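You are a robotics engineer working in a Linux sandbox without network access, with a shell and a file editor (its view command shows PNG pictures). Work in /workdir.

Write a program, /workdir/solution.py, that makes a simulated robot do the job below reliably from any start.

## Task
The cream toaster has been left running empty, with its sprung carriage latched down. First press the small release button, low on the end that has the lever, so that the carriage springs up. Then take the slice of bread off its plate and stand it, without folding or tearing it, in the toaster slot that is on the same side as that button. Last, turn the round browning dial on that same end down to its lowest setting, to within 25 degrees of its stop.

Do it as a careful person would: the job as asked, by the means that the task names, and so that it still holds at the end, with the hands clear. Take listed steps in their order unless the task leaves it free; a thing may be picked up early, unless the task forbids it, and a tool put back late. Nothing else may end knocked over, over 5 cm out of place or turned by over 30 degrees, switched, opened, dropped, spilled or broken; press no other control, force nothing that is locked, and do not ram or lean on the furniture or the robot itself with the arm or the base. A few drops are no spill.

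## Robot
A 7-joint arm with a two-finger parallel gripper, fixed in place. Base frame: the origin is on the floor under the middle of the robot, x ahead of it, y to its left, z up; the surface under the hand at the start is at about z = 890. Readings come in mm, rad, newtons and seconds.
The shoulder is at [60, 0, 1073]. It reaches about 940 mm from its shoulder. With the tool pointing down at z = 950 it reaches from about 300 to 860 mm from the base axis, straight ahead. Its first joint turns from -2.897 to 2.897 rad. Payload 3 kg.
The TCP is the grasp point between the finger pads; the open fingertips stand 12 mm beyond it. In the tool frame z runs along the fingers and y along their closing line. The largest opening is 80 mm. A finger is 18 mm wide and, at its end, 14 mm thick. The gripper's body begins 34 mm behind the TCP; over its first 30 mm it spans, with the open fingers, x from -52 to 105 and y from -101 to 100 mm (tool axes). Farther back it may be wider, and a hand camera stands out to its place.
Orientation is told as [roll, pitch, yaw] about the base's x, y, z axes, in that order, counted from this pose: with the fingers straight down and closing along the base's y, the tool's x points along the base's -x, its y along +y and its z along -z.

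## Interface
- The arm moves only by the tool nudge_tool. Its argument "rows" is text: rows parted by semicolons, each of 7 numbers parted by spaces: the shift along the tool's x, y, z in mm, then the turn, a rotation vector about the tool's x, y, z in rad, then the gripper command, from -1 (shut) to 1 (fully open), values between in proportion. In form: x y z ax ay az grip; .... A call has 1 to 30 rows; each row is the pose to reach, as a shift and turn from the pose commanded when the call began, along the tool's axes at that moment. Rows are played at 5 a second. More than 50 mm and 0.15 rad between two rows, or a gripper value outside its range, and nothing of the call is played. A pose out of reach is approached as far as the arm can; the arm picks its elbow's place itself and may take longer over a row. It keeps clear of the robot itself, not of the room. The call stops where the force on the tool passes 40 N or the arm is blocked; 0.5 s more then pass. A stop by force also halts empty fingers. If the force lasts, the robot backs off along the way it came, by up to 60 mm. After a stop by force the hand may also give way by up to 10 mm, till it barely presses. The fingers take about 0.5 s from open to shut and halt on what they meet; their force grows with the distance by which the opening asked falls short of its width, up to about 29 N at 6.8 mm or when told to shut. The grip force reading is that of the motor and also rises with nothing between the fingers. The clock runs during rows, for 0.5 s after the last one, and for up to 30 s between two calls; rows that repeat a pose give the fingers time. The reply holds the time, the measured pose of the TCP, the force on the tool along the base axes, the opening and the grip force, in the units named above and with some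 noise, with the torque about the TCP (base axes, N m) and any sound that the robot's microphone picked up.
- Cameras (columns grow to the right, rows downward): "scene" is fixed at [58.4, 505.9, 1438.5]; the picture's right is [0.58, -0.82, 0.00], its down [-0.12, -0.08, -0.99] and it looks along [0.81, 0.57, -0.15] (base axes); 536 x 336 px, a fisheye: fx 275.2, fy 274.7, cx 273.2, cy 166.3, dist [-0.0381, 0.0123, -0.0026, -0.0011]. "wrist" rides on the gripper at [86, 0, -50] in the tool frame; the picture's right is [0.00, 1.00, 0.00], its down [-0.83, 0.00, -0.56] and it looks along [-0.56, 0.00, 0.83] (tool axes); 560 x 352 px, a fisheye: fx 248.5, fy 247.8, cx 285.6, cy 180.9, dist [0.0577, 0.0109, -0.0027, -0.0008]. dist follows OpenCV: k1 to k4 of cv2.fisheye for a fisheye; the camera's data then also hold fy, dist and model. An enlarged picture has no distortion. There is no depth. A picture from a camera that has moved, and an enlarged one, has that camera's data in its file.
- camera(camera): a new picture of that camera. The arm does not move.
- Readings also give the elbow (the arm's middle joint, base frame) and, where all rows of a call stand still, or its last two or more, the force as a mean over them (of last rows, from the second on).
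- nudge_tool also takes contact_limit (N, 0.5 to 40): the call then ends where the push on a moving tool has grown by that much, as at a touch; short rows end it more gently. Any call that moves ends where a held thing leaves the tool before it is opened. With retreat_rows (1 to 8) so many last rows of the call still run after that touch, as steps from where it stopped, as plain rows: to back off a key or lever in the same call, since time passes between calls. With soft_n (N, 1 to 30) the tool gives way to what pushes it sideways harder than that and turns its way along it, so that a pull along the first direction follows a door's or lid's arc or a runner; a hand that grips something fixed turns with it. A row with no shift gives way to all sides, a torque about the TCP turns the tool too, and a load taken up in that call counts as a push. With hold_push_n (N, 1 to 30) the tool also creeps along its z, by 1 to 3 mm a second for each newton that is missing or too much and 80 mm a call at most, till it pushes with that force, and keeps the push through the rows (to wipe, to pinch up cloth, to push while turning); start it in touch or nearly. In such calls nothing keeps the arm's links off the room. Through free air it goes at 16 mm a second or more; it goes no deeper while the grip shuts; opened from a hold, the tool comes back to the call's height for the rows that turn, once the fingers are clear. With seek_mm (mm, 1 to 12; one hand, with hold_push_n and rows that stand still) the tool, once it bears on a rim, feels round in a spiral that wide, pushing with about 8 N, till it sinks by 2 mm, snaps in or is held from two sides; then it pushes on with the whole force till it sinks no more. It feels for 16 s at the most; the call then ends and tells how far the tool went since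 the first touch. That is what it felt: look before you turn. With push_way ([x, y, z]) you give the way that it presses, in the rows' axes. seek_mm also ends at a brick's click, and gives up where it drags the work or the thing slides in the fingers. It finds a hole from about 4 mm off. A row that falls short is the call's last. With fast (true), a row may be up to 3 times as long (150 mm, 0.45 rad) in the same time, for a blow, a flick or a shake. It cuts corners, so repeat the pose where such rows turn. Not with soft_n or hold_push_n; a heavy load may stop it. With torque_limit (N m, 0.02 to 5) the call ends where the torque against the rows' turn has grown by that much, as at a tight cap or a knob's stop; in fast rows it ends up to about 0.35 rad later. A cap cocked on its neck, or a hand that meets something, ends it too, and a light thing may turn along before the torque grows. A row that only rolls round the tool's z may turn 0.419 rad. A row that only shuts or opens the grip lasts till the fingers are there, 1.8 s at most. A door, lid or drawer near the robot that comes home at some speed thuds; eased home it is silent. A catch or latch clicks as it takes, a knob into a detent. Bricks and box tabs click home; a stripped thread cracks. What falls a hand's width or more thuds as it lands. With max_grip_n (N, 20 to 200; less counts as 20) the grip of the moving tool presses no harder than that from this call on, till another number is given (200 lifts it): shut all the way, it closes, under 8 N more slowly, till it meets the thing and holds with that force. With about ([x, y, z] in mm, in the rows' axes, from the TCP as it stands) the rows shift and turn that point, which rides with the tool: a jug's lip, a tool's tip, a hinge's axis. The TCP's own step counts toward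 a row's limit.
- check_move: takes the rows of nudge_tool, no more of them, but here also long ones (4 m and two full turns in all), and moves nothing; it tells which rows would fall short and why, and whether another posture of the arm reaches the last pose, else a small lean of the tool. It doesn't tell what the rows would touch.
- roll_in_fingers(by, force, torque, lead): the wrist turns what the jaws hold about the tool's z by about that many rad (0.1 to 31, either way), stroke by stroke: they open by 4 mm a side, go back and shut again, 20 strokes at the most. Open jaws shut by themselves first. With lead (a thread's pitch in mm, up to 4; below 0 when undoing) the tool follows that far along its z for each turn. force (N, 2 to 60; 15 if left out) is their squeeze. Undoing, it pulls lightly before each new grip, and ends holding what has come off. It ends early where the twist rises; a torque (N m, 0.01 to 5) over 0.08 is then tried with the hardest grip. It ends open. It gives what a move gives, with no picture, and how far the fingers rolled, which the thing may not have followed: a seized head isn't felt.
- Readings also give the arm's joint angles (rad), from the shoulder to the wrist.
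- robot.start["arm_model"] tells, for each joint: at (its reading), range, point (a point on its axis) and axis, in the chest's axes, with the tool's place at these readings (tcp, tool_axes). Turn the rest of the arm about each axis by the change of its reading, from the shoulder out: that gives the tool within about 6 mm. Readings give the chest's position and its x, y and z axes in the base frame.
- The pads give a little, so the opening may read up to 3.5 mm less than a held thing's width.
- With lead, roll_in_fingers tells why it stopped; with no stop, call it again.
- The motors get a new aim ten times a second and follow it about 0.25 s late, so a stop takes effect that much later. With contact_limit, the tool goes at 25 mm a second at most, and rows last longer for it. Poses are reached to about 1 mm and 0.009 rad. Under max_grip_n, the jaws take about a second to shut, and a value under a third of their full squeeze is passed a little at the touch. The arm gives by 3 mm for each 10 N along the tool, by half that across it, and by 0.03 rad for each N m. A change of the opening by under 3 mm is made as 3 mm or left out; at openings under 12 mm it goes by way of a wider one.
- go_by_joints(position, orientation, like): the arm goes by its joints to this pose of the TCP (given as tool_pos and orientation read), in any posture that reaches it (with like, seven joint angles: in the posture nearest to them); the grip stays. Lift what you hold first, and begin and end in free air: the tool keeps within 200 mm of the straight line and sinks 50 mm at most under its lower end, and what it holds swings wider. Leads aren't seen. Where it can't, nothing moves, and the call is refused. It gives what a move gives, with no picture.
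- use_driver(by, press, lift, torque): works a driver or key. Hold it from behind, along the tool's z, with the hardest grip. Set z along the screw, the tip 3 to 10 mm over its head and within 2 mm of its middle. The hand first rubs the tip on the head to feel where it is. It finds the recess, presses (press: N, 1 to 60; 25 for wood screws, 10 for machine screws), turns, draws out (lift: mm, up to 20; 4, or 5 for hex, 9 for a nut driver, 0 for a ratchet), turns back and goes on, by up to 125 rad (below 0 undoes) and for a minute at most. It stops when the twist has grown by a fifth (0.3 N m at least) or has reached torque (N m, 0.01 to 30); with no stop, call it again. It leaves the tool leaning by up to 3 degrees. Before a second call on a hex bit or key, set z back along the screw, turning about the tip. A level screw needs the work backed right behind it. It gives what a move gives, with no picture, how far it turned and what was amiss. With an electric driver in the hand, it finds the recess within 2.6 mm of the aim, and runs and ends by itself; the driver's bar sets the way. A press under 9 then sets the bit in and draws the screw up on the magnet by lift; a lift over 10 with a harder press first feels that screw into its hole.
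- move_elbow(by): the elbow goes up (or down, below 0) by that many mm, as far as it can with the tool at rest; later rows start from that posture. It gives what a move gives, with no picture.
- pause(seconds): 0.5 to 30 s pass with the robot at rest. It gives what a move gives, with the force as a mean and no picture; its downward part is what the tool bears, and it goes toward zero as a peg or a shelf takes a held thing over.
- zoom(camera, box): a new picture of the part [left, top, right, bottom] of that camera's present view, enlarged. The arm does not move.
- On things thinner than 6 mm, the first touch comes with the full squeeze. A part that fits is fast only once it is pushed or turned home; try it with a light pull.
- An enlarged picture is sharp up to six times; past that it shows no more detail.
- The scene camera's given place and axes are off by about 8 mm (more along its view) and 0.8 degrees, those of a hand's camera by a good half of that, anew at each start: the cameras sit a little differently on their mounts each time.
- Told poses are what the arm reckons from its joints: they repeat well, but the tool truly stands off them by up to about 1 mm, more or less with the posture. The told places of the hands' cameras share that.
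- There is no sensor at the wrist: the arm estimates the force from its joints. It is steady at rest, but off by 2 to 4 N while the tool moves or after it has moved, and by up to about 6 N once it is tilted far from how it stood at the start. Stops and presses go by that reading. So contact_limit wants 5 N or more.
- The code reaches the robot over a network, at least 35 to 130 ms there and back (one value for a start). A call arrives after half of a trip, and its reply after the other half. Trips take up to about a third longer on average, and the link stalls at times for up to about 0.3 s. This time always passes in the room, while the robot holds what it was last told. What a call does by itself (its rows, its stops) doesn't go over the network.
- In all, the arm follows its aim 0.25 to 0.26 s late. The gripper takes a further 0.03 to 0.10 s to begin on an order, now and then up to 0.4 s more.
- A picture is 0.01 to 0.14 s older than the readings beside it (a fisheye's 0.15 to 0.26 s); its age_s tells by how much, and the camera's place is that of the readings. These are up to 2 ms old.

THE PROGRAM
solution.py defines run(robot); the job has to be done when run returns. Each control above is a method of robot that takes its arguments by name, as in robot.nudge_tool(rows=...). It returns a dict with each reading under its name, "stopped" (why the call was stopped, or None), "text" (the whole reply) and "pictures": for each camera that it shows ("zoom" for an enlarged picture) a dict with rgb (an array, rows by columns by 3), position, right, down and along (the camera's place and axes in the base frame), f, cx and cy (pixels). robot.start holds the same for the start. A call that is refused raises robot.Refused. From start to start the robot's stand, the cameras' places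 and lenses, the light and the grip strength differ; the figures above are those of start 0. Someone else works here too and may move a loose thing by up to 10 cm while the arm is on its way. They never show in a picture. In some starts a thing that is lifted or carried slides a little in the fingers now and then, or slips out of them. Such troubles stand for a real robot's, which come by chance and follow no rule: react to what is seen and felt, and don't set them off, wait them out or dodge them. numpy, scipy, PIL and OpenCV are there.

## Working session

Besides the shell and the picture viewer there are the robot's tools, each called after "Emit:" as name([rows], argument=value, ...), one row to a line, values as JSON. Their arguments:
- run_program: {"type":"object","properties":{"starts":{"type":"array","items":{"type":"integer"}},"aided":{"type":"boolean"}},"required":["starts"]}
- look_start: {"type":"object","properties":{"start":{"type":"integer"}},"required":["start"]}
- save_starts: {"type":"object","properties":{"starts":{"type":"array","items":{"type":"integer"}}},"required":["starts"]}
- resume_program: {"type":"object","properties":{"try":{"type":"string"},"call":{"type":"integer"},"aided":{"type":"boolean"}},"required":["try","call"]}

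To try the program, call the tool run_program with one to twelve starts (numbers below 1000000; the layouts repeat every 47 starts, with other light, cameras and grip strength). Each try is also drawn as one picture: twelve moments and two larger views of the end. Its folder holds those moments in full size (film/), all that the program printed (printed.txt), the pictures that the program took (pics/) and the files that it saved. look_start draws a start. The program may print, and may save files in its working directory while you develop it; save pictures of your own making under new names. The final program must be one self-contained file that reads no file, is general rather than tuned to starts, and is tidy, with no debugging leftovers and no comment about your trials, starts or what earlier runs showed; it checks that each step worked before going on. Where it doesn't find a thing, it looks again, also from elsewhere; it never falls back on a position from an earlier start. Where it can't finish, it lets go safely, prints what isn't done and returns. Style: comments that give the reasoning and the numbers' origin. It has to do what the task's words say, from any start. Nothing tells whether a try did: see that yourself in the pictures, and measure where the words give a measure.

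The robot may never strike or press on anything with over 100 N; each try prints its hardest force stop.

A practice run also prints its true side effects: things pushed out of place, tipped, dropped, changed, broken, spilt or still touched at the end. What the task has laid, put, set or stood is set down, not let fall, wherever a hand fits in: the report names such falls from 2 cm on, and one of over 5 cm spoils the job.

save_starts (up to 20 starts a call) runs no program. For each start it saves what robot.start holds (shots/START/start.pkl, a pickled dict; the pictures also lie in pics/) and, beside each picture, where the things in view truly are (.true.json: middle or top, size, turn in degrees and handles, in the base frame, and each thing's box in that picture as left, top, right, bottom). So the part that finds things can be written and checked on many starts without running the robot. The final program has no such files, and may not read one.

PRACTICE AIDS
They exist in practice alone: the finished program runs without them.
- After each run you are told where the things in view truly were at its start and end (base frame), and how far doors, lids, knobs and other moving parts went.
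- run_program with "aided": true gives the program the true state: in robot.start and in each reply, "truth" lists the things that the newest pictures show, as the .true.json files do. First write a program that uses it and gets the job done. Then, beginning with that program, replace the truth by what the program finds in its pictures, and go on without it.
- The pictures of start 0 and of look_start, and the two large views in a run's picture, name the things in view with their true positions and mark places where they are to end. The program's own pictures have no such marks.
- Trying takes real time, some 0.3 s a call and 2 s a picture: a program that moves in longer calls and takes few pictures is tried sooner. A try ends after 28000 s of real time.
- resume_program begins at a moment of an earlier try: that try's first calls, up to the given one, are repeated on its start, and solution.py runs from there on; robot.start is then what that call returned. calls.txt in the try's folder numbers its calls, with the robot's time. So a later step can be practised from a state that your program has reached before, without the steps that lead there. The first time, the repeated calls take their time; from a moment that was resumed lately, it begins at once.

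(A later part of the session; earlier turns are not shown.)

```bash
cd /workdir; python dev/sum.py 018
```

```text
018_start10 T20 T19 T17 T18 T16 pop T19 S.64(477,-138,57) S.85(477,-139,58) S.88(479,-139,57) push68 S.80(438,-191,52) [89 row 2: left [417.5, -214.5, 949.3] w 3.6 gf 3.4] scoop(3.6 gf 2.9) T18 h[77.5 -3.9] T7 h[77.5 -4.6] stands True T19 T16 T16 dial 96.0 T19 T16 T16 dial 0.0
018_start11 T3 T17 T18 T18 T19 T14 pop T19 S.61(477,-186,57) S.84(478,-188,57) S.86(479,-190,57) push68 S.78(437,-239,50) [104 row 2: left [414.4, -261.8, 949.5] w 6.0 gf 3.2] [105 row 2: left [414.4, -261.8, 949.5] w 4.2 gf 2.7] [107 row 3: left [429.1, -247.1, 980.3] w 3.3 gf 4.7] scoop(3.3 gf 4.6) T16 h[76. -1.5] T7 h[76. -1.1] stands True T19 T14 T14 dial 102.0 T19 T14 T14 dial -2.0
018_start12 T18 T21 T18 T19 T16 pop T19 S.67(525,-137,57) S.89(527,-138,57) S.89(528,-140,57) [62 row 11: the force on changed by as much as was asked; the commanded pose now lies on the r] push68 S.83(513,-157,51) S.87(514,-157,51) S.83(514,-156,51) push46 S.86(482,-190,51) scoop(4.1 gf 2.9) T19 h[76. -0.2] T6 h[76. -0.9] stands True T19 T16 T16 dial 102.0 T20 T16 T16 dial -4.0
018_start13 T7 T21 T17 T17 T19 T16 pop T19 S.22(456,-127,237) S.72(428,-138,57) S.89(429,-138,57) S.89(429,-139,57) push68 S.84(387,-190,51) [99 row 2: left [365.8, -214.3, 950.1] w 3.4 gf 4.8] scoop(3.4 gf 4.3) T17 h[75.5 -1.7] T5 h[75. -2.6] stands True T19 T16 T16 dial 100.0 T20 T16 T16 dial 0.0
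018_start14 T20 T17 T17 T19 T15 pop T19 S.61(478,-238,57) S.86(478,-240,57) S.93(478,-240,57) push68 S.83(435,-294,54) scoop(3.4 gf 4.0) T17 h[77. -0.3] T6 h[76. -0.4] stands True T19 T16 T16 dial 98.0 T19 T15 T15 dial 2.0
018_start15 T16 T17 T18 T19 T15 pop T19 S.60(529,-187,57) S.87(530,-189,57) S.93(530,-189,57) push68 S.82(487,-242,57) scoop(3.1 gf 4.2) T19 h[77.5 -5.3] T7 h[77.5 -5.6] stands True T19 T16 T16 dial 98.0 T19 T16 T16 dial 4.0
018_start16 T21 T20 T19 T20 T16 pop T20 S.66(479,-138,57) S.90(479,-138,57) S.92(480,-140,57) push68 S.85(438,-191,50) scoop(3.6 gf 3.1) T20 h[79.5 -5.3] T6 h[79. -5.8] stands True T20 T16 T16 dial 98.0 T20 T16 T16 dial 2.0
018_start17 T25 T16 T18 T19 T16 pop T19 S.66(478,-188,57) S.88(478,-190,57) S.89(478,-192,57) push68 S.82(436,-244,51) scoop(3.1 gf 4.1) T21 h[78. -4.6] T8 h[78. -5.9] stands True T20 T15 T15 dial 104.0 T20 T14 T14 dial -2.0
018_start18 T20 T20 T18 T20 T16 pop T19 S.62(527,-138,57) S.87(529,-138,57) S.88(529,-140,57) push69 S.81(488,-191,50) scoop(3.8 gf 2.9) T19 h[78.5 -2. ] T7 h[78. -1.5] stands True T20 T16 T16 dial 96.0 T20 T16 T16 dial 0.0
018_start9 T18 T20 T18 T19 T15 pop T19 S.64(528,-189,57) S.90(529,-189,57) S.92(530,-191,57) push68 S.85(486,-244,54) scoop(4.0 gf 3.0) T20 h[77. -4.3] T7 h[77. -5.5] stands True T19 T16 T16 dial 102.0 T19 T16 T16 dial -2.0
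```

```bash
cd /workdir && ls && cat dev/build.sh && cat src/10_base.py src/30_view.py src/40_things.py
```

```text
dev
pics
runs
shots
solution.py
src
start0
view
#!/bin/bash
cd /workdir; cat src/*.py > solution.py
[ "$1" = final ] || cat dev/hook.py >> solution.py
python -m py_compile solution.py && rm -rf __pycache__
import cv2
import numpy as np
from scipy.spatial.transform import Rotation

UP = np.array([0.0, 0.0, 1.0])
COUNTER = 890.0                    # height of the worktop, as the task gives it


def unit(v):
    return np.asarray(v, float) / np.linalg.norm(v)


def level(v):
    """v without its height."""
    return np.asarray(v, float) * [1, 1, 0]


def heading(deg):
    return np.array([np.cos(np.radians(deg)), np.sin(np.radians(deg)), 0.0])


def bearing(v):
    return np.degrees(np.arctan2(v[1], v[0]))


def turn(axis, deg):
    return Rotation.from_rotvec(np.radians(deg) * unit(axis)).as_matrix()


def tool_axes(ahead, pitch, camera=None):
    """Axes of a tool that points along the level direction ahead, pitch degrees downward.

    The camera sits on the tool's +x side. It trails below the tool, with the jaws closing level,
    unless camera gives another direction for it.
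    """
    z = np.cos(np.radians(pitch)) * ahead - np.sin(np.radians(pitch)) * UP
    x = -ahead if camera is None else camera
    x = unit(x - z * (x @ z))
    return np.column_stack([x, np.cross(z, x), z])


class Trouble(Exception):
    """A step can't be finished."""


def distance_to_circle(point, way, middle, radius):
    """How far along way the line through point leaves the circle; below 0 if it already has."""
    off = point - middle
    return np.sqrt(max((off @ way) ** 2 - off @ off + radius ** 2, 0)) - off @ way


# ------------------------------------------------------------------ pictures

class View:
    """A picture of the wrist camera, with the tool's pose and opening at that time."""

    def __init__(self, picture, tcp, axes, opening, mount):
        self.picture, self.tcp, self.axes, self.mount = picture, tcp, axes, mount
        self.fisheye = picture.get("model") == "fisheye"
        self.focal = np.array([picture["f"], picture.get("fy", picture["f"])])
        self.middle = np.array([picture["cx"], picture["cy"]])
        # Logarithms make contrasts the same under any light; the 8 calms the grain in the dark.
        colour = np.log(picture["rgb"].astype(np.float32) + 8)
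        self.light = colour.mean(axis=2)
        self.warmth = colour[..., 0] - colour[..., 2]
        hidden = self._hidden(opening)
        self.light[hidden] = self.warmth[hidden] = np.nan

    def camera(self):
        """Place and axes of the camera, corrected by the mount's error (shift, turn; tool axes)."""
        told = np.column_stack([self.picture[k] for k in ("right", "down", "along")])
        return (self.picture["position"] + self.axes @ self.mount[:3],
                Rotation.from_rotvec(self.axes @ self.mount[3:]).as_matrix() @ told)

    def _bend(self, angle):
        return np.polyval([*self.picture["dist"][::-1], 1], angle ** 2)

    def pixels(self, points):
        place, axes = self.camera()
        c = ((points - place) @ axes).astype(np.float32)
        if self.fisheye:
            off = np.hypot(c[..., 0], c[..., 1]) + 1e-6
            angle = np.minimum(np.arctan2(off, c[..., 2]), 1.5)
            scale = angle * self._bend(angle) / off
        else:
            scale = 1 / np.maximum(c[..., 2], 1e-3)
        return c[..., :2] * scale[..., None] * self.focal + self.middle

    def _hidden(self, opening):
        """Pixels that show the hand itself or lie outside the lens's circle (68 degrees)."""
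        rows, columns = self.light.shape
        c = (np.dstack(np.meshgrid(np.arange(columns), np.arange(rows))) - self.middle) / self.focal
        off = np.linalg.norm(c, axis=2) + 1e-9
        angle = np.arctan(off)
        for _ in range(6 if self.fisheye else 0):
            angle = off / self._bend(angle)
        place, axes = self.camera()
        rays = np.dstack([c * (np.sin(angle) / off)[..., None], np.cos(angle)]) @ axes.T @ self.axes
        eye = (place - self.tcp) @ self.axes
        # Where each ray meets the fingers' near flank (tool x = 9); their links widen backwards.
        reach = (9 - eye[0]) / np.minimum(rays[..., 0], -1e-6)
        y, z = np.abs(eye[1] + reach * rays[..., 1]), eye[2] + reach * rays[..., 2]
        finger = (z < 16) & (y > 0.4 * opening - 6) & (y < opening / 2 + 20 + 1.1 * (12 - z))
        return finger | (z < -22) | (angle > np.radians(64))

    def sample(self, image, points):
        """The image's values at points in space; NaN where this view doesn't show them."""
        px = self.pixels(points).astype(np.float32).reshape(-1, 2)
        padded = np.pad(px, ((0, -len(px) % 512), (0, 0))).reshape(-1, 512, 2)
        values = cv2.remap(image, padded, None, cv2.INTER_LINEAR, borderValue=np.nan)
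        return values.ravel()[:len(px)].reshape(points.shape[:-1])


def plane(centre, half, step):
    """A level square grid of points round centre."""
    x, y = np.meshgrid(*[np.arange(-half, half + step / 2, step)] * 2)
    return centre + np.dstack([x, y, 0 * x])


def blur(image, sigma):
    """Gaussian blur that leaves NaN pixels out."""
    known = np.isfinite(image).astype(np.float32)
    return (cv2.GaussianBlur(np.nan_to_num(image), (0, 0), sigma)
            / (cv2.GaussianBlur(known, (0, 0), sigma) + 1e-6))


def calibrate(views, centre, mount):
    """Find the camera mount's error (several mm, anew at each start) and write it into mount.

    The worktop's veins must land on the same spots when the views are laid onto its plane.
    Coarse to fine, this solves for the shift and turn that make them agree. Reflections and
    standing things disagree whatever the mount, so each patch counts by how well it matches.
    Gives the share of the shared area that matches in the end.
    """
    spread = np.array([4, 4, 4, 0.008, 0.008, 0.008])     # the task's figures for the mount
    for step in (6, 6, 6, 4, 4, 3, 3, 2, 2, 1.5, 1.5, 1.5):
        points = plane(level(centre) + COUNTER * UP, 260, step)
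        layers = []
        for view in views:
            image = view.sample(view.light, points)
            veins = blur(image, 1) - blur(image, 4)
            veins /= np.sqrt(blur(veins ** 2, 6)) + 0.01
            veins[np.isnan(image)] = np.nan
            dy, dx = np.gradient(veins, step)
            # Moving the ray by m moves its hit on the plane by m - ray * m_z / ray_z.
            ray = points - view.camera()[0]
            slope = np.dstack([dx, dy, -(dx * ray[..., 0] + dy * ray[..., 1]) / ray[..., 2]])
            layers.append((veins, np.dstack([slope @ view.axes, np.cross(ray, slope) @ view.axes])))
        normal, pull, matches = np.diag(spread ** -2.0), -mount / spread ** 2, []
        for i, (a, change_a) in enumerate(layers):
            for b, change_b in layers[:i]:
                shared = np.isfinite(change_a[..., 0] + change_b[..., 0] + a + b)
                match = blur(a * b, 6)[shared]
                weight = 0.05 * np.clip(match, 0, 1) ** 4
                change = (change_a - change_b)[shared]
                normal += change.T @ (change * weight[:, None])
                pull += change.T @ ((a - b)[shared] * weight)
                matches.append(match > 0.6)
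        mount += np.linalg.solve(normal, pull)
    return np.concatenate(matches).mean()


# ------------------------------------------------------------------ the toaster and the plate

# The toaster's measures, from rectified pictures: a runs inward from the middle of the lever's
# end, b sideways toward the button, z is the height.
HALF_LENGTH, TOP, CARRIAGE = 135.0, 1080.0, 1010.0
SLOT_B, BUTTON_B, DIAL_B, CONTROLS_Z = 28.0, 30.0, -30.0, 928.0
BUTTON_OUT, DIAL_OUT = 4.0, 12.0
PLATE_RADIUS, RIM = 100.0, 909.5


def toaster_edges():
    """Dark-to-bright edges of the toaster round its middle, one per row: the point, the way to
    the bright side, two normals that must face the camera, and how far from the edge both sides
    keep their shade."""
    a, b, z = np.eye(3)
    edges = []

    def add(point, bright, normal, reach, second=None):
        edges.append([*(point - HALF_LENGTH * a), *bright, *normal,
                      *(normal if second is None else second), reach])

    for s in (-1, 1):
        # The chrome round the slots may mirror light or dark, so both of its borders are listed.
        for side, end in ((44, 84), (52, 91.5)):
            for k in (65, 110, 160, 205):
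                add(k * a + s * side * b + TOP * z, s * b, z, 16)
            for k in (-28, 28):
                add((HALF_LENGTH + s * end) * a + k * b + TOP * z, s * a, z, 16)
        # The cream shell ends on a black plinth.
        for k in (-40, -15, 15, 40):
            add((HALF_LENGTH + s * 134.5) * a + k * b + 906.5 * z, z, s * a, 15)
        for k in (60, 110, 160, 210):
            add(k * a + s * 84 * b + 906.5 * z, z, s * b, 15)
        for k in (992, 1004, 1016):            # the lever's slit, 6.5 wide
            add(2 * a + s * 3.2 * b + k * z, s * b, -a, 3)
    # A knob's outline is its foot on the side toward the camera, and its tip on the far side.
    for middle, radius, out in ((DIAL_B, 11, DIAL_OUT), (BUTTON_B, 6, BUTTON_OUT)):
        for angle in np.radians(np.arange(22.5, 360, 45)):
            n = np.cos(angle) * b + np.sin(angle) * z
            foot = middle * b + CONTROLS_Z * z + radius * n
            add(foot, n, -a, 0.7 * radius, n)
            add(foot - out * a, n, -a, 0.7 * radius, -n)
    return np.array(edges)


def plate_edges():
    return np.array([[*(PLATE_RADIUS * heading(k) + RIM * UP), *-heading(k), *UP, *UP, 12]
                     for k in range(0, 360, 9)])


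def edge_evidence(view, edges, poses, offset):
    """For poses (x, y, yaw): contrast, from -1 to 1, across each edge; NaN if it isn't seen."""
    place = view.camera()[0]
    cos, sin = np.cos(np.radians(poses[:, 2:])), np.sin(np.radians(poses[:, 2:]))

    def turned(v):
        return np.dstack([cos * v[:, 0] - sin * v[:, 1], sin * v[:, 0] + cos * v[:, 1],
                          0 * cos + v[:, 2]])

    points = turned(edges[:, :3]) + level(poses)[:, None]
    sight = place - points
    distance = np.linalg.norm(sight, axis=2)
    # Never closer to the edge than a pixel.
    gap = np.minimum(np.maximum(offset, distance / view.focal[0]), edges[:, 12])
    across = turned(edges[:, 3:6]) * gap[..., None]
    contrast = np.tanh(view.sample(view.light, points + across)
                       - view.sample(view.light, points - across))
    seen = (((turned(edges[:, 6:9]) * sight).sum(axis=2) > 0.2 * distance)
            & ((turned(edges[:, 9:12]) * sight).sum(axis=2) > 0))
    return np.where(seen, contrast, np.nan)


def fit_edges(view, edges, centre, radius, yaws):
    """The pose (x, y, yaw) within radius of centre that the view bears out best, with the mean
    contrast of its edges and their number. The best few of a coarse grid are each refined."""
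    def merit(poses, offset):
        # An edge that should show and doesn't counts against the pose.
        return np.nansum(edge_evidence(view, edges, poses, offset) - 0.1, axis=1)

    spots = plane(centre, radius, 12).reshape(-1, 3)
    spots = spots[np.isfinite(view.sample(view.light, level(spots) + edges[:, 2].mean() * UP))
                  | (np.linalg.norm(spots - centre, axis=1) < 150)]
    poses = np.concatenate([level(spots) + yaw * UP for yaw in yaws])
    merits = np.concatenate([merit(part, 15) for part in np.array_split(poses, len(poses) // 2000 + 1)])
    near = np.mgrid[-2:3, -2:3, -2:3].reshape(3, -1).T * [1, 1, 0.6 * (len(yaws) > 1)]
    near = np.unique(near, axis=0)
    fits = []
    for _ in range(8):
        pose = poses[np.argmax(merits)]
        merits[np.linalg.norm(poses - pose, axis=1) < 30] = -np.inf
        for step in (6, 4, 2.5, 1.5, 1, 0.6, 0.3):
            pose = (pose + step * near)[np.argmax(merit(pose + step * near, 1.2 * step))]
        fits.append(pose)
    pose = fits[np.argmax(merit(np.array(fits), 2))]
    contrast = edge_evidence(view, edges, pose[None], 2)[0]
    count = np.isfinite(contrast).sum()
    return pose, np.nansum(contrast) / max(count, 1), count


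def find_plate(view, centre, radius):
    """The middle of the plate, or None."""
    pose, contrast, count = fit_edges(view, plate_edges(), centre, radius, [0])
    return level(pose) if contrast > 0.3 and count >= 15 else None


class Toaster:
    """The toaster as a view shows it within radius of centre."""

    def __init__(self, view, centre, radius, yaws, hands=(1, -1)):
        fits = []
        for hand in hands:                     # the button may be on the left or on the right
            edges = toaster_edges() * [*[1, hand, 1] * 4, 1]
            pose, contrast, count = fit_edges(view, edges, centre, radius, yaws)
            fits.append(((contrast - 0.1) * count, hand, pose, contrast))
        merit, self.hand, pose, contrast = max(fits, key=lambda fit: fit[0])
        self.middle, self.yaw = level(pose), pose[2]
        self.inward, self.side = heading(self.yaw), self.hand * heading(self.yaw + 90)
        self.merit, self.contrast = merit, contrast
        self.found = merit > 8 and contrast > 0.33

    def at(self, a, b, z):
        return self.middle + (a - HALF_LENGTH) * self.inward + b * self.side + z * UP

    def again(self, view, radius=132):
        """The same toaster in a new view; it may have been moved by 10 cm."""
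        return Toaster(view, self.middle, radius, self.yaw + np.arange(-30, 31, 10), [self.hand])

    def nearby(self, view):
        """The best fit in a close view that starts from this pose and keeps its yaw."""
        return Toaster(view, self.middle, 0, [self.yaw], [self.hand])

    def seems_unmoved(self, view):
        """Close views judge the toaster's place well across it, but poorly along it."""
        near = self.nearby(view)
        shift = near.middle - self.middle
        return near.contrast > 0.3 and abs(shift @ self.side) < 5 and abs(shift @ self.inward) < 20

    def carriage_is_up(self, view):
        """The black lever (34 mm wide, 23 mm out) is at z = 978 when latched and 75 mm higher
        when free; the other place then shows cream."""
        low, high = (np.nanmean(view.sample(view.light, np.array(
            [self.at(-15, b, z) for b in (-12, -9, 9, 12)]))) for z in (978, 1053))
        return low - high > 0.3

    def dial_angle(self, view):
        """Degrees, clockwise from the lowest setting at twelve o'clock, of the dial's white mark."""
        angles = np.arange(-54, 306, 2)
        right = -self.hand * np.sin(np.radians(angles))[:, None, None]
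        high = np.cos(np.radians(angles))[:, None, None]
        radii = np.arange(5, 8.6, 0.5)[:, None]
        light = view.sample(view.light, self.at(
            -DIAL_OUT, DIAL_B + radii * right, CONTROLS_Z + radii * high)).mean(axis=1)
        light = sum(np.roll(light, k) for k in range(-3, 4)) / 7
        if not light.max() - np.median(light) > 0.3:
            return None
        return float(angles[np.argmax(light)])
```

```bash
cd /workdir && cat src/50_slice.py src/60_arm.py
```

```text
# ------------------------------------------------------------------ the slice

# Middle line of the crust on the slice's face (one half; x runs toward the loaf's crown).
HALF_OUTLINE = [(-55.5, 0), (-55.8, 36), (-52.5, 43), (-46.5, 47), (-36, 48.7), (-20, 47.7),
                (0, 48), (14, 47), (25, 52.8), (34, 54.6), (43, 50.7), (49.5, 43), (53, 33),
                (55.5, 17)]
OUTLINE = np.array(HALF_OUTLINE + [(55.7, 0)] + [(x, -y) for x, y in HALF_OUTLINE[:0:-1]])
CORNERS = np.array([(-53, 44.5, 0), (45.5, 49.5, 0), (45.5, -49.5, 0), (-53, -44.5, 0)])
THICKNESS = 12.0


def crust_map(view, points, step):
    """How much each point looks like crust: a narrow band that is browner than both its sides."""
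    warmth = view.sample(view.warmth, points)
    size = int(18 / step) | 1
    band = cv2.morphologyEx(np.nan_to_num(warmth), cv2.MORPH_TOPHAT, np.ones((size, size), np.uint8))
    return np.clip(band / 0.3, 0, 1)


def match_slice(view, centre, rise, radius, step, yaws):
    """Best (quality, middle, yaw) of the outline on a plane through centre with the slope rise."""
    points = plane(centre, radius + 72, step)
    points[..., 2] += (points - centre) @ rise
    crust = crust_map(view, points, step)
    light = np.nan_to_num(view.sample(view.light, points))
    # Crumb is plain and about as bright as anything in the room.
    crumb = np.clip((light - np.nanpercentile(view.light, 95) + 1.0) / 0.4, 0, 1) * (1 - crust)
    crust = cv2.GaussianBlur(cv2.dilate(crust, np.ones((3, 3), np.uint8)), (0, 0), 0.7)
    half, best = int(72 / step), (-1.0, centre, 0.0)
    for yaw in yaws:
        corners = OUTLINE @ turn(UP, yaw)[:2, :2].T / step
        line, inside = np.zeros((2, 2 * half + 1, 2 * half + 1), np.float32)
        cv2.polylines(line, [np.int32(16 * (corners + half))], True, 1, shift=4)
        cv2.fillPoly(inside, [np.int32(16 * (0.85 * corners + half))], 1, shift=4)
        quality = (cv2.matchTemplate(crust, line / line.sum(), cv2.TM_CCORR)
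                   * cv2.matchTemplate(np.float32(crumb), inside / inside.sum(), cv2.TM_CCORR) ** 2)
        row, column = np.unravel_index(np.argmax(quality), quality.shape)
        if quality[row, column] > best[0]:
            best = (quality[row, column], points[row + half, column + half], yaw)
    return best


class Slice:
    """The slice as a view shows it within radius of centre, and the plate if it lies on one."""

    def __init__(self, view, centre, radius):
        centre, rise = level(centre) + RIM * UP, np.zeros(3)
        self.quality, centre, yaw = match_slice(view, centre, rise, radius, 2.5, range(0, 360, 6))
        self.plate = find_plate(view, centre, 84)
        if self.plate is None:
            centre = level(centre) + (COUNTER + THICKNESS) * UP
        else:
            # Off the plate's middle it rides up on the rim: by 12 mm and 1 in 5.5 when 70 mm off.
            off = level(centre - self.plate)
            centre, rise = centre + 0.165 * np.linalg.norm(off) * UP, 0.0026 * off
        # The four sides look much alike at the coarse scale, so all four turns are tried again.
        yaws = [yaw + quarter + k for quarter in (0, 90, 180, 270) for k in np.arange(-6, 7, 1.5)]
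        self.quality, self.middle, self.yaw = match_slice(view, centre, rise, 14, 1.0, yaws)
        spin = turn(UP, self.yaw).T
        self.corners = level(self.middle) + CORNERS @ spin
        self.outline = level(self.middle) + OUTLINE @ spin[:2]
        # A slice scores 0.5 to 0.95, the worktop's veins and other things under 0.3.
        self.found = self.quality > 0.4


def held_slice(view):
    """The camera sees a held slice edge-on, as a band of crust that runs out from the jaws to the
    next corner. Gives the tool's (x, y) of the band's end at tool z = 28, or None without one."""
    y, x = np.meshgrid(np.arange(-30, 30.1, 0.5), np.arange(22, 90, 0.5))
    warmth = view.sample(view.warmth, view.tcp + np.dstack([x, y, 0 * x + 28]) @ view.axes.T)
    brown = (warmth - np.nanmedian(view.warmth) > 0.4).astype(np.uint8)
    brown = cv2.morphologyEx(brown, cv2.MORPH_OPEN, np.ones((5, 13), np.uint8))
    count, labels, stats, _ = cv2.connectedComponentsWithStats(brown)
    bands = [k for k in range(1, count) if stats[k, cv2.CC_STAT_TOP] == 0
             and stats[k, cv2.CC_STAT_HEIGHT] > 40]
    if not bands:
        return None
    band = labels == max(bands, key=lambda k: stats[k, cv2.CC_STAT_AREA])
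    end = x[band].max()
    return np.array([end, y[band & (x > end - 8)].mean()])


def slice_stands(view, toaster):
    """Whether a view from the side shows crust where a seated slice has its top edge: 100 to
    110 mm above the carriage, give or take its lean."""
    a, z = np.meshgrid(np.arange(45, 225.0), CARRIAGE + np.arange(88, 125.0))
    warmth = view.sample(view.warmth, toaster.at(a[..., None], SLOT_B, z[..., None]))
    brown = warmth - np.nanmedian(view.warmth) > 0.4
    return (brown.sum(axis=0) >= 3).sum() > 60


# ------------------------------------------------------------------ the arm

OPEN = 80.0
PINCH = 3.0                                # holds the crumb with about 5 N; 7 N would dent it
FINGERTIP = np.array([-9.0, 0.0, 12.0])    # the edge that leads when the tool is pitched forward


class Arm:
    """Moves given in the base frame, on top of nudge_tool."""

    def __init__(self, robot):
        self.robot, self.opening, self.mount = robot, OPEN, np.zeros(6)
        self._read(robot.start)

    def _read(self, reply):
        self.reply, self.tcp = reply, np.array(reply["tool_pos"], float)
        self.axes = Rotation.from_euler("xyz", reply["orientation"]).as_matrix() * [-1, 1, -1]

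    def _rows(self, steps):
        return "; ".join(
            "%.2f %.2f %.2f %.4f %.4f %.4f %.3f" % (
                *(tcp - self.tcp) @ self.axes, *Rotation.from_matrix(self.axes.T @ axes).as_rotvec(),
                2 * opening / OPEN - 1)
            for tcp, axes, opening in steps)

    def play(self, steps, **options):
        """Go through steps of (tcp, axes, opening). True unless the robot stopped on the way."""
        for first in range(0, len(steps), 30):
            part = steps[first:first + 30]
            self.opening = part[-1][2]
            self._read(self.robot.nudge_tool(rows=self._rows(part), **options))
            if self.reply["stopped"]:
                return False
        return True

    def move(self, tcp=None, axes=None, opening=None, stride=40.0, rest=0, **options):
        """Go straight, stride mm a row, then stand for rest rows. True if the tool got there."""
        tcp = self.tcp if tcp is None else tcp
        axes = self.axes if axes is None else axes
        opening = self.opening if opening is None else opening
        for _ in range(4):
            swing = Rotation.from_matrix(self.axes.T @ axes).as_rotvec()
            count = int(max(np.linalg.norm(tcp - self.tcp) / stride, np.linalg.norm(swing) / 0.11)) + 1
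            steps = [(self.tcp + k * (tcp - self.tcp),
                      self.axes @ Rotation.from_rotvec(k * swing).as_matrix(), opening)
                     for k in np.arange(1, count + 1) / count]
            if self.play(steps + steps[-1:] * rest, **options):
                return self.is_at(tcp, axes)
            # Crumb that yields in the pinch is reported like a thing that has left the tool.
            if not ("left the tool" in self.reply["stopped"] and self.pinching()):
                break
        return False

    def pinching(self):
        """Empty jaws at rest read under 0.3 N, pinched bread 3 N and more."""
        return self.opening == PINCH and self.reply["grip_force"] > 1.2

    def is_at(self, tcp, axes):
        return (np.linalg.norm(tcp - self.tcp) < 4
                and Rotation.from_matrix(self.axes.T @ axes).magnitude() < 0.04)

    def grip(self, opening):
        self.play([(self.tcp, self.axes, opening)] * 2)

    def heard_something(self):
        return "heard" in self.reply["text"]

    def look(self):
        # A picture is up to 0.26 s older than its pose, and the arm settles 0.25 s late.
        self._read(self.robot.pause(seconds=0.5))
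        picture = self.robot.camera(camera="wrist")["pictures"]["wrist"]
        return View(picture, self.tcp, self.axes, self.reply["grip_width"], self.mount)
```

```bash
cd /workdir && cat src/70_job.py; cat dev/hook.py
```

```text
# ------------------------------------------------------------------ the job

HIGH = 1260.0          # the fingers, and a slice that hangs 125 mm from them, clear all things here
# At this pitch the fingertips reach the controls, 38 mm above the worktop, while the camera stays
# off the worktop and the hand's body off the lever.
CONTROL_PITCH = 50
# Height of the plate's top against the distance from its middle.
PLATE_PROFILE = ([58, 74, 84, 94, 100], [896, 901, 904.5, 909, 910])
OVERHANG = 38.0        # lifts the corner's underside 30 mm off the worktop; the slice doesn't tip
SCOOP_PITCH = 41       # any flatter, and the hand's body meets the worktop


class Job:
    def __init__(self, robot):
        self.arm = Arm(robot)
        self.toaster = None
        self.slice_near = None
        self.way_back = []
        self.upper_jaw = 1

    # ---- finding things

    def rise(self, height):
        if self.arm.tcp[2] < height:
            self.arm.move(level(self.arm.tcp) + height * UP)

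    def search(self, name, find, first):
        """Look out over the worktop from high up, at the bearing first and then to both sides."""
        arm = self.arm
        self.rise(HIGH - 60)
        for aim in first + np.array([0, -35, 35, -70, 70]):
            now = bearing(arm.tcp)
            for way in np.linspace(now, aim, int(abs(aim - now) / 40) + 2)[1:]:
                arm.move(380 * heading(way) + HIGH * UP, tool_axes(heading(way), 72), OPEN)
            thing = find(arm.look(), 650 * heading(aim), 420)
            if thing.found:
                return thing
        raise Trouble(f"the {name} is nowhere to be seen")

    def find_toaster(self):
        self.toaster = self.search(
            "toaster", lambda *where: Toaster(*where, range(0, 360, 12)), bearing(self.arm.tcp))

    def view_from(self, a, b, z, pitch, skew=0):
        """A view from a place given in the toaster's measures. It needn't be reached exactly."""
        ahead = heading(self.toaster.yaw + self.toaster.hand * skew)
        self.arm.move(self.toaster.at(a, b, z), tool_axes(ahead, pitch))
        return self.arm.look()

    def sight_toaster(self, b):
        """Measure the toaster from where its top and its end both show, wherever it is now."""
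        for _ in range(4):
            view = self.view_from(-90, b, HIGH, 76)
            before, seen = self.toaster, self.toaster.again(view)
            if seen.found:
                self.toaster = seen
                if np.linalg.norm(seen.middle - before.middle) < 30:
                    return view
            elif self.holding():
                b = -b
            else:
                self.find_toaster()
        raise Trouble("the toaster can't be made out")

    def calibrate_camera(self):
        """Three turns of the hand over the bare worktop in front of the toaster, and a low view."""
        views = [self.sight_toaster(0)]
        views += [self.view_from(-150, b, 1180, 85, skew) for b, skew in ((90, -45), (-90, 45))]
        views.append(self.view_from(-150, 0, 1090, 65))
        calibrate(views, self.toaster.at(-100, 0, 0), self.arm.mount)
        seen = self.toaster.again(views[-1])
        if seen.found:
            self.toaster = seen

    def face_controls(self):
        """Stand before the lever's end and measure it. From here the controls are seen steeply
        enough to give their distance to about 1 mm."""
        for _ in range(4):
            view = self.view_from(-130, 0, 1030, 60)
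            before, seen = self.toaster, self.toaster.again(view)
            if seen.found:
                self.toaster = seen
                if np.linalg.norm(seen.at(0, 0, 0) - before.at(0, 0, 0)) < 15:
                    return view
            else:
                self.rise(HIGH)
                self.sight_toaster(0)
        raise Trouble("the toaster's controls can't be made out")

    def close_in(self, b):
        """Go to 55 mm before the controls. Gives the view there, or None if the toaster has been
        moved meanwhile."""
        view = self.view_from(-55, b, 958, CONTROL_PITCH)
        return view if self.toaster.seems_unmoved(view) else None

    # ---- step 1: the button

    def release_carriage(self):
        arm = self.arm
        self.find_toaster()
        self.calibrate_camera()
        for attempt in range(5):
            view = self.face_controls()
            if self.toaster.carriage_is_up(view):
                return
            if attempt == 4 or self.close_in(0) is None:
                continue
            axes = tool_axes(self.toaster.inward, CONTROL_PITCH)

            def tip_at(a):
                # 4 mm off the button's middle, away from the lever, which shoots up past the hand.
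                return self.toaster.at(a, BUTTON_B + 4, CONTROLS_Z + 1) - axes @ FINGERTIP

            arm.move(tip_at(-28), axes, 0, stride=15, rest=2)
            # The button is home after 2 mm and would then shove the toaster, so the last stretch
            # goes by single millimetres until the carriage is heard.
            if arm.move(tip_at(-BUTTON_OUT - 4), axes, stride=5, contact_limit=8):
                rest_force = np.array(arm.reply["force"])
                for a in np.arange(-BUTTON_OUT - 3, 2.5 + attempt):
                    arm.move(tip_at(a), axes, rest=1)
                    push = (rest_force - arm.reply["force"]) @ self.toaster.inward
                    if arm.heard_something() or arm.reply["stopped"] or push > 12:
                        break
            arm.move(tip_at(-50) + 20 * UP, axes, stride=20)
            arm.opening = OPEN
        raise Trouble("the carriage stays down")

    # ---- step 2: the slice

    def holding(self):
        """By feel, and by eye as well before the slice is given up for lost."""
        arm = self.arm
        return arm.pinching() or (arm.opening == PINCH and held_slice(arm.look()) is not None)

    def sight_slice(self, camera=None):
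        """Measure the slice from straight above, wherever it is now."""
        arm = self.arm
        for _ in range(5):
            if self.slice_near is None:
                self.slice_near = self.search("slice", Slice, bearing(arm.tcp)).middle
            aim = level(self.slice_near)
            back = -unit(aim) if camera is None else camera
            # The camera looks forward past the fingers; this puts the slice mid-picture.
            height = 1070 if self.clear_of_toaster(aim, 170) else 1160
            self.rise(height)
            arm.move(aim + 10 * back + height * UP, tool_axes(-back, 90), OPEN)
            seen = Slice(arm.look(), aim, 130)
            self.slice_near = seen.middle if seen.found else None
            if seen.found and np.linalg.norm(level(seen.middle) - aim) < 30:
                return seen
        raise Trouble("the slice can't be made out")

    def clear_of_toaster(self, point, margin):
        off = level(point) - self.toaster.middle
        outside = np.abs([off @ self.toaster.inward, off @ self.toaster.side]) - [HALF_LENGTH, 85]
        return np.linalg.norm(np.maximum(outside, 0)) > margin

    def choose_corner(self, seen):
        """The corner to take. The arm scoops most easily across its own line of reach, from a
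        little on the near side, and the hand needs 30 cm of room out there."""
        def cost(corner):
            out = unit(corner - level(seen.middle))
            awkward = abs(np.degrees(np.arccos(out @ unit(level(seen.middle)))) - 105)
            crowded = not all(self.clear_of_toaster(seen.plate + k * out, 130) for k in (150, 300))
            return awkward + 40 * crowded - 0.5 * np.linalg.norm(corner - seen.plate)

        return min(seen.corners, key=cost)

    def push_slice(self, seen, out, distance):
        """Cradle the rear corner between the open fingers and slide the slice along out."""
        arm, middle, across = self.arm, level(seen.middle), np.cross(UP, out)
        axes = tool_axes(-out, 90)
        # Each finger (18 mm wide, from 40 to 54 mm off the middle) meets the crust here.
        outline = np.concatenate([np.linspace(p, q, 20) for p, q in
                                  zip(seen.outline, np.roll(seen.outline, 1, axis=0))]) - middle

        def meeting(offset):
            return [(outline[s * (outline @ across - offset) > 39] @ out).min() - 9 for s in (-1, 1)]

        # Both fingers should meet it at once, or the slice would turn.
        offset = min(np.arange(-10, 10.1, 0.5), key=lambda offset: np.ptp(meeting(offset)))
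        meets = meeting(offset)

        def tcp_at(s):
            spot = middle + s * out + offset * across
            feet = [spot + x * out + y * across for x in (-9, 9) for y in (-54, 54)]
            floor = np.interp(np.linalg.norm(feet - seen.plate, axis=1).max(), *PLATE_PROFILE)
            return spot + (max(floor + 1.5, 899) + 12) * UP

        first, last = min(meets) - 8, np.mean(meets) + 1 + distance
        arm.move(middle + (first + 25) * out + 1000 * UP, axes, OPEN)
        now = Slice(arm.look(), middle, 130)
        if not now.found or np.linalg.norm(level(now.middle) - middle) > 8:
            return
        if (arm.move(tcp_at(first) + 18 * UP, axes, stride=25)
                and arm.move(tcp_at(first), axes, stride=3, contact_limit=6)):
            arm.play([(tcp_at(s), axes, OPEN) for s in np.linspace(first, last, int(last - first) // 4 + 2)],
                     contact_limit=6)
            self.slice_near = middle + distance * out
        arm.move(arm.tcp - 4 * out + 3 * UP)
        arm.move(arm.tcp + 40 * UP, stride=20)

    def scoop_slice(self, seen, corner):
        """Slip one finger under the overhanging corner, lift it and pinch it by its faces."""
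        arm = self.arm
        ahead = unit(level(seen.middle) - corner)
        across = np.cross(UP, ahead)
        camera = across * -np.sign(across @ corner)
        rim = corner + ahead * min(-distance_to_circle(corner + k * across, -ahead, seen.plate, PLATE_RADIUS)
                                   for k in (-9, 0, 9))
        axes = tool_axes(ahead, SCOOP_PITCH, camera)
        self.upper_jaw = np.sign(axes[2, 1])
        jaw = self.upper_jaw * axes[:, 1]

        def step(s, height, opening=OPEN):
            """The lower finger's inner tip s mm past the rim and that high above the worktop."""
            return (rim + s * ahead + (COUNTER + height) * UP + jaw * opening / 2 - 12 * axes[:, 2],
                    axes, opening)

        arm.move(step(-60, 130)[0], tool_axes(ahead, 90, camera), OPEN)
        if not arm.move(*step(-60, 90)):
            return
        plate = find_plate(arm.look(), seen.plate, 24)
        if plate is None or np.linalg.norm(plate - seen.plate) > 7:
            return
        if not (arm.move(*step(-57, 30), stride=20)
                and arm.move(*step(-50, 15), stride=4, contact_limit=8)
                and arm.move(*step(-4, 15), stride=5, contact_limit=8)):
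            arm.move(arm.tcp - 50 * ahead + 10 * UP, stride=15)
            return
        # The lower finger rises as the jaws close, so the corner is bent up only gently.
        arm.play([step(-4, 20), step(-4, 25, 70), step(-3, 30, 58), step(-1, 35, 46),
                  step(2, 39, 34), step(4, 43, 24), step(6, 46, 16)])
        for opening in (12, 9, 6, PINCH):      # closing in one go would overshoot
            arm.grip(opening)
        self.way_back = [(arm.tcp, axes)]
        # Up and forward, so that the slice swings in under the hand without being dragged.
        for forward, up, pitch in ((30, 45, 65), (20, 70, 90)):
            if self.holding():
                arm.move(arm.tcp + forward * ahead + up * UP, tool_axes(ahead, pitch, camera), stride=15)
                self.way_back.append((arm.tcp, arm.axes))

    def take_slice(self):
        """The slice is wider than the jaws open, so it has to be taken by its faces: it is pushed
        up the plate's slope until a corner stands out over the rim."""
        camera = None
        for _ in range(8):
            seen = self.sight_slice(camera)
            if seen.plate is None:
                raise Trouble("the slice is off its plate")
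            corner = self.choose_corner(seen)
            camera = out = unit(corner - level(seen.middle))
            missing = OVERHANG + distance_to_circle(corner, out, seen.plate, PLATE_RADIUS)
            if missing > 7:
                self.push_slice(seen, out, missing)
                continue
            self.scoop_slice(seen, corner)
            if self.holding():
                return
            self.arm.grip(OPEN)
        raise Trouble("the slice can't be picked up")

    def insert_slice(self):
        """Carry the slice over and stand it on the carriage, unless it is lost on the way."""
        arm = self.arm
        side = 130 * np.sign((arm.tcp - self.toaster.middle) @ self.toaster.side)
        self.rise(1150)
        self.sight_toaster(side)
        for dodge in (0, 4, -4, 0):
            if not self.holding():
                return
            # At this pitch the camera clears the toaster's top, and the slice hangs 25 degrees off
            # upright with its middle 26 mm ahead of the TCP. It will roll back onto its edge, so it
            # goes in 6 mm past the slot's middle. It stays bent some 3 mm toward the finger that
            # lifted it.
            axes = tool_axes(self.toaster.inward, 52)
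            sideways = (3 + dodge) * self.upper_jaw * axes[:, 1]

            def tcp_at(z):
                return self.toaster.at(HALF_LENGTH - 20, SLOT_B, z) + sideways

            arm.move(tcp_at(TOP + 155), axes, stride=25)
            view = arm.look()
            hanging = held_slice(view)
            if hanging is None:
                return
            if not self.toaster.seems_unmoved(view):
                before = self.toaster
                self.sight_toaster(side)
                if np.linalg.norm(self.toaster.middle - before.middle) > 4:
                    continue
                arm.move(tcp_at(TOP + 155), axes, stride=25)
            # The further out of the jaws the slice is, the further out its next corner shows.
            hang = np.clip(110 + 2.4 * (hanging[0] - 76.5), 105, 140)
            arm.move(tcp_at(TOP + hang + 8), axes, stride=15)
            arm.move(tcp_at(TOP + hang - 22), axes, stride=6)
            # A corner that has missed the slot has bent or swung the slice by now.
            entered = held_slice(arm.look())
            if entered is not None and np.abs(entered - hanging).max() < 6:
                arm.move(tcp_at(CARRIAGE + hang + 2), axes, stride=6, rest=1)
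                arm.move(opening=34, rest=3)
                arm.move(arm.tcp - 50 * axes[:, 2], stride=12)
                return
            arm.move(tcp_at(TOP + 155), axes, stride=15)
        raise Trouble("the slice doesn't go into the slot")

    def load_slice(self):
        for _ in range(4):
            self.take_slice()
            self.insert_slice()
            self.rise(HIGH - 30)
            self.arm.opening = OPEN
            if slice_stands(self.view_from(50, -170, HIGH - 30, 70, 55), self.toaster):
                return
        raise Trouble("the slice doesn't stay in the slot")

    # ---- step 3: the dial

    def turn_dial_down(self):
        arm = self.arm
        for attempt in range(5):
            self.face_controls()
            view = self.close_in(DIAL_B)
            if view is None:
                continue
            angle = self.toaster.nearby(view).dial_angle(view)
            if angle is None:
                continue
            if angle < 10:
                return
            level_axes = tool_axes(self.toaster.inward, CONTROL_PITCH)

            def step(swing, gap, opening):
                """The hand swung clockwise round the dial's axis, its tips gap mm off the shell."""
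                axes = turn(self.toaster.inward, swing) @ level_axes
                return self.toaster.at(-gap, DIAL_B, CONTROLS_Z) - axes @ FINGERTIP, axes, opening

            # The hand's ends come near the worktop beyond 18 degrees either way, so it takes several
            # strokes. They add up to the angle read, so the stop isn't forced.
            strokes = int(np.ceil(angle / 36))
            half = angle / strokes / 2
            arm.move(*step(half, 25, 40), stride=15)
            if arm.move(*step(half, 3, 40), stride=4, contact_limit=8):
                for stroke in range(strokes):
                    if stroke:
                        arm.play([step(k, 3, 40) for k in np.linspace(-half, half, 8)[1:]])
                    arm.grip(18)                # the dial is 22 mm wide
                    arm.play([step(k, 3, 18) for k in np.linspace(half, -half, 10)[1:]], torque_limit=0.6)
                    arm.grip(40)
            arm.move(*step(0, 30, 40), stride=10)
            arm.opening = OPEN
        raise Trouble("the dial doesn't come down to its stop")

    def withdraw(self):
        arm = self.arm
        if self.toaster is not None and not self.clear_of_toaster(arm.tcp, 100) and arm.tcp[2] < TOP:
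            arm.move(arm.tcp - 70 * self.toaster.inward + 40 * UP)
        self.rise(1180)


def run(robot):
    job = Job(robot)
    steps = [("release the carriage", job.release_carriage),
             ("stand the slice in the slot", job.load_slice),
             ("turn the dial down", job.turn_dial_down)]
    try:
        while steps:
            steps[0][1]()
            steps.pop(0)
    except (Trouble, robot.Refused) as trouble:
        print(f"Not done: {', '.join(name for name, _ in steps)} ({trouble})")
    job.withdraw()


# ---- DEV ONLY
import pickle, functools
np.set_printoptions(precision=1, suppress=True, linewidth=200)
_U=unit([1,1,0]); _V=unit([-1,1,0]); _S=dict(n=0,truth={},t=0)
def _uv(p): p=np.asarray(p,float); return np.array([p@_U,p@_V,p[2]]).round(1).tolist()
_log=open('log.txt','w')
def _p(*a): print('%.0f'%_S['t'],*a,file=_log,flush=True)
_read=Arm._read
def _r(s,rep):
    _read(s,rep); _S['t']=rep['time']
    h=[l for l in rep['text'].split('\n') if 'heard' in l]
    if h or rep['stopped']: _p('  !',h,rep['stopped'],_uv(s.tcp),'w',rep['grip_width'],'gf',rep['grip_force'])
Arm._read=_r
_look=Arm.look
def _l(s):
    v=_look(s); _S['n']+=1; n='v%02d'%_S['n']
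    pickle.dump(dict(pic=v.picture,p=s.tcp,R=s.axes,w=s.reply['grip_width'],truth=dict(_S['truth']),mount=s.mount.copy()),open(n+'.pkl','wb'))
    _p(n,_uv(s.tcp),'w',s.reply['grip_width'],'gf',s.reply['grip_force'],'q',np.round(s.reply['joint angles'],1).tolist()); return v
Arm.look=_l
_at=Arm.is_at
def _a(s,tcp,axes):
    r=_at(s,tcp,axes)
    if not r: _p('  SHORT',_uv(tcp),_uv(s.tcp),'%.2f'%Rotation.from_matrix(s.axes.T@axes).magnitude(),np.round(s.reply['joint angles'],1).tolist())
    return r
Arm.is_at=_a
def _wrap(owner,name,fmt):
    f=getattr(owner,name) if owner else globals()[name]
    def g(*a,**k):
        r=f(*a,**k); _p('   ',name if name!='__init__' else owner.__name__,fmt(r,*a)); return r
    setattr(owner,name,g) if owner else globals().__setitem__(name,g)
def _tr(n,k): t=_S['truth'].get(n); return _uv(t[k]) if t else ''
_wrap(Toaster,'__init__',lambda r,s,*a:'face %s yaw %.1f hand %d merit %.1f c %.2f %s'%(_uv(s.at(0,-30,0))[:2],s.yaw,s.hand,s.merit,s.contrast,_tr('toaster browning dial','pivot')))
_wrap(Slice,'__init__',lambda r,s,*a:'q %.2f %s yaw %.0f plate %s %s %s'%(s.quality,_uv(s.middle),s.yaw%360,None if s.plate is None else _uv(s.plate)[:2],_tr('slice of bread','centre'),_tr('side plate','centre')))
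_wrap(None,'calibrate',lambda r,v,c,m:'%s %s %s'%(m[:3],m[3:]*1000,r))
def _hs(r,v):
    t=_S['truth'].get('slice of bread')
    return '%s %s'%(r,'' if not t else [((np.array(c)-v.tcp)@v.axes).round().tolist() for c in t['corners']+[t['centre']]])
_wrap(None,'held_slice',_hs)
_wrap(None,'slice_stands',lambda r,*a:'%s %s'%(r,_tr('slice of bread','centre')))
_wrap(Toaster,'carriage_is_up',lambda r,*a:r)
_wrap(Toaster,'dial_angle',lambda r,*a:'%s %s'%(r,_S['truth'].get('toaster browning dial',{}).get('now','')))
for _n in ('push_slice','scoop_slice','insert_slice'): _wrap(Job,_n,lambda r,s,*a:'done %s %s w %s gf %s'%(r,[np.round(x,2) for x in a[1:]],s.arm.reply['grip_width'],s.arm.reply['grip_force']))
class _Rb:
    def __init__(s,r): s._r=r
    def __getattr__(s,n): return getattr(s._r,n)
    def camera(s,**k):
        rep=s._r.camera(**k); t=rep.get('truth')
        for x in (t['things'] if isinstance(t,dict) else t or []): _S['truth'][x['name']]=x
        return rep
_run=run
def run(robot): _run(_Rb(robot))
```

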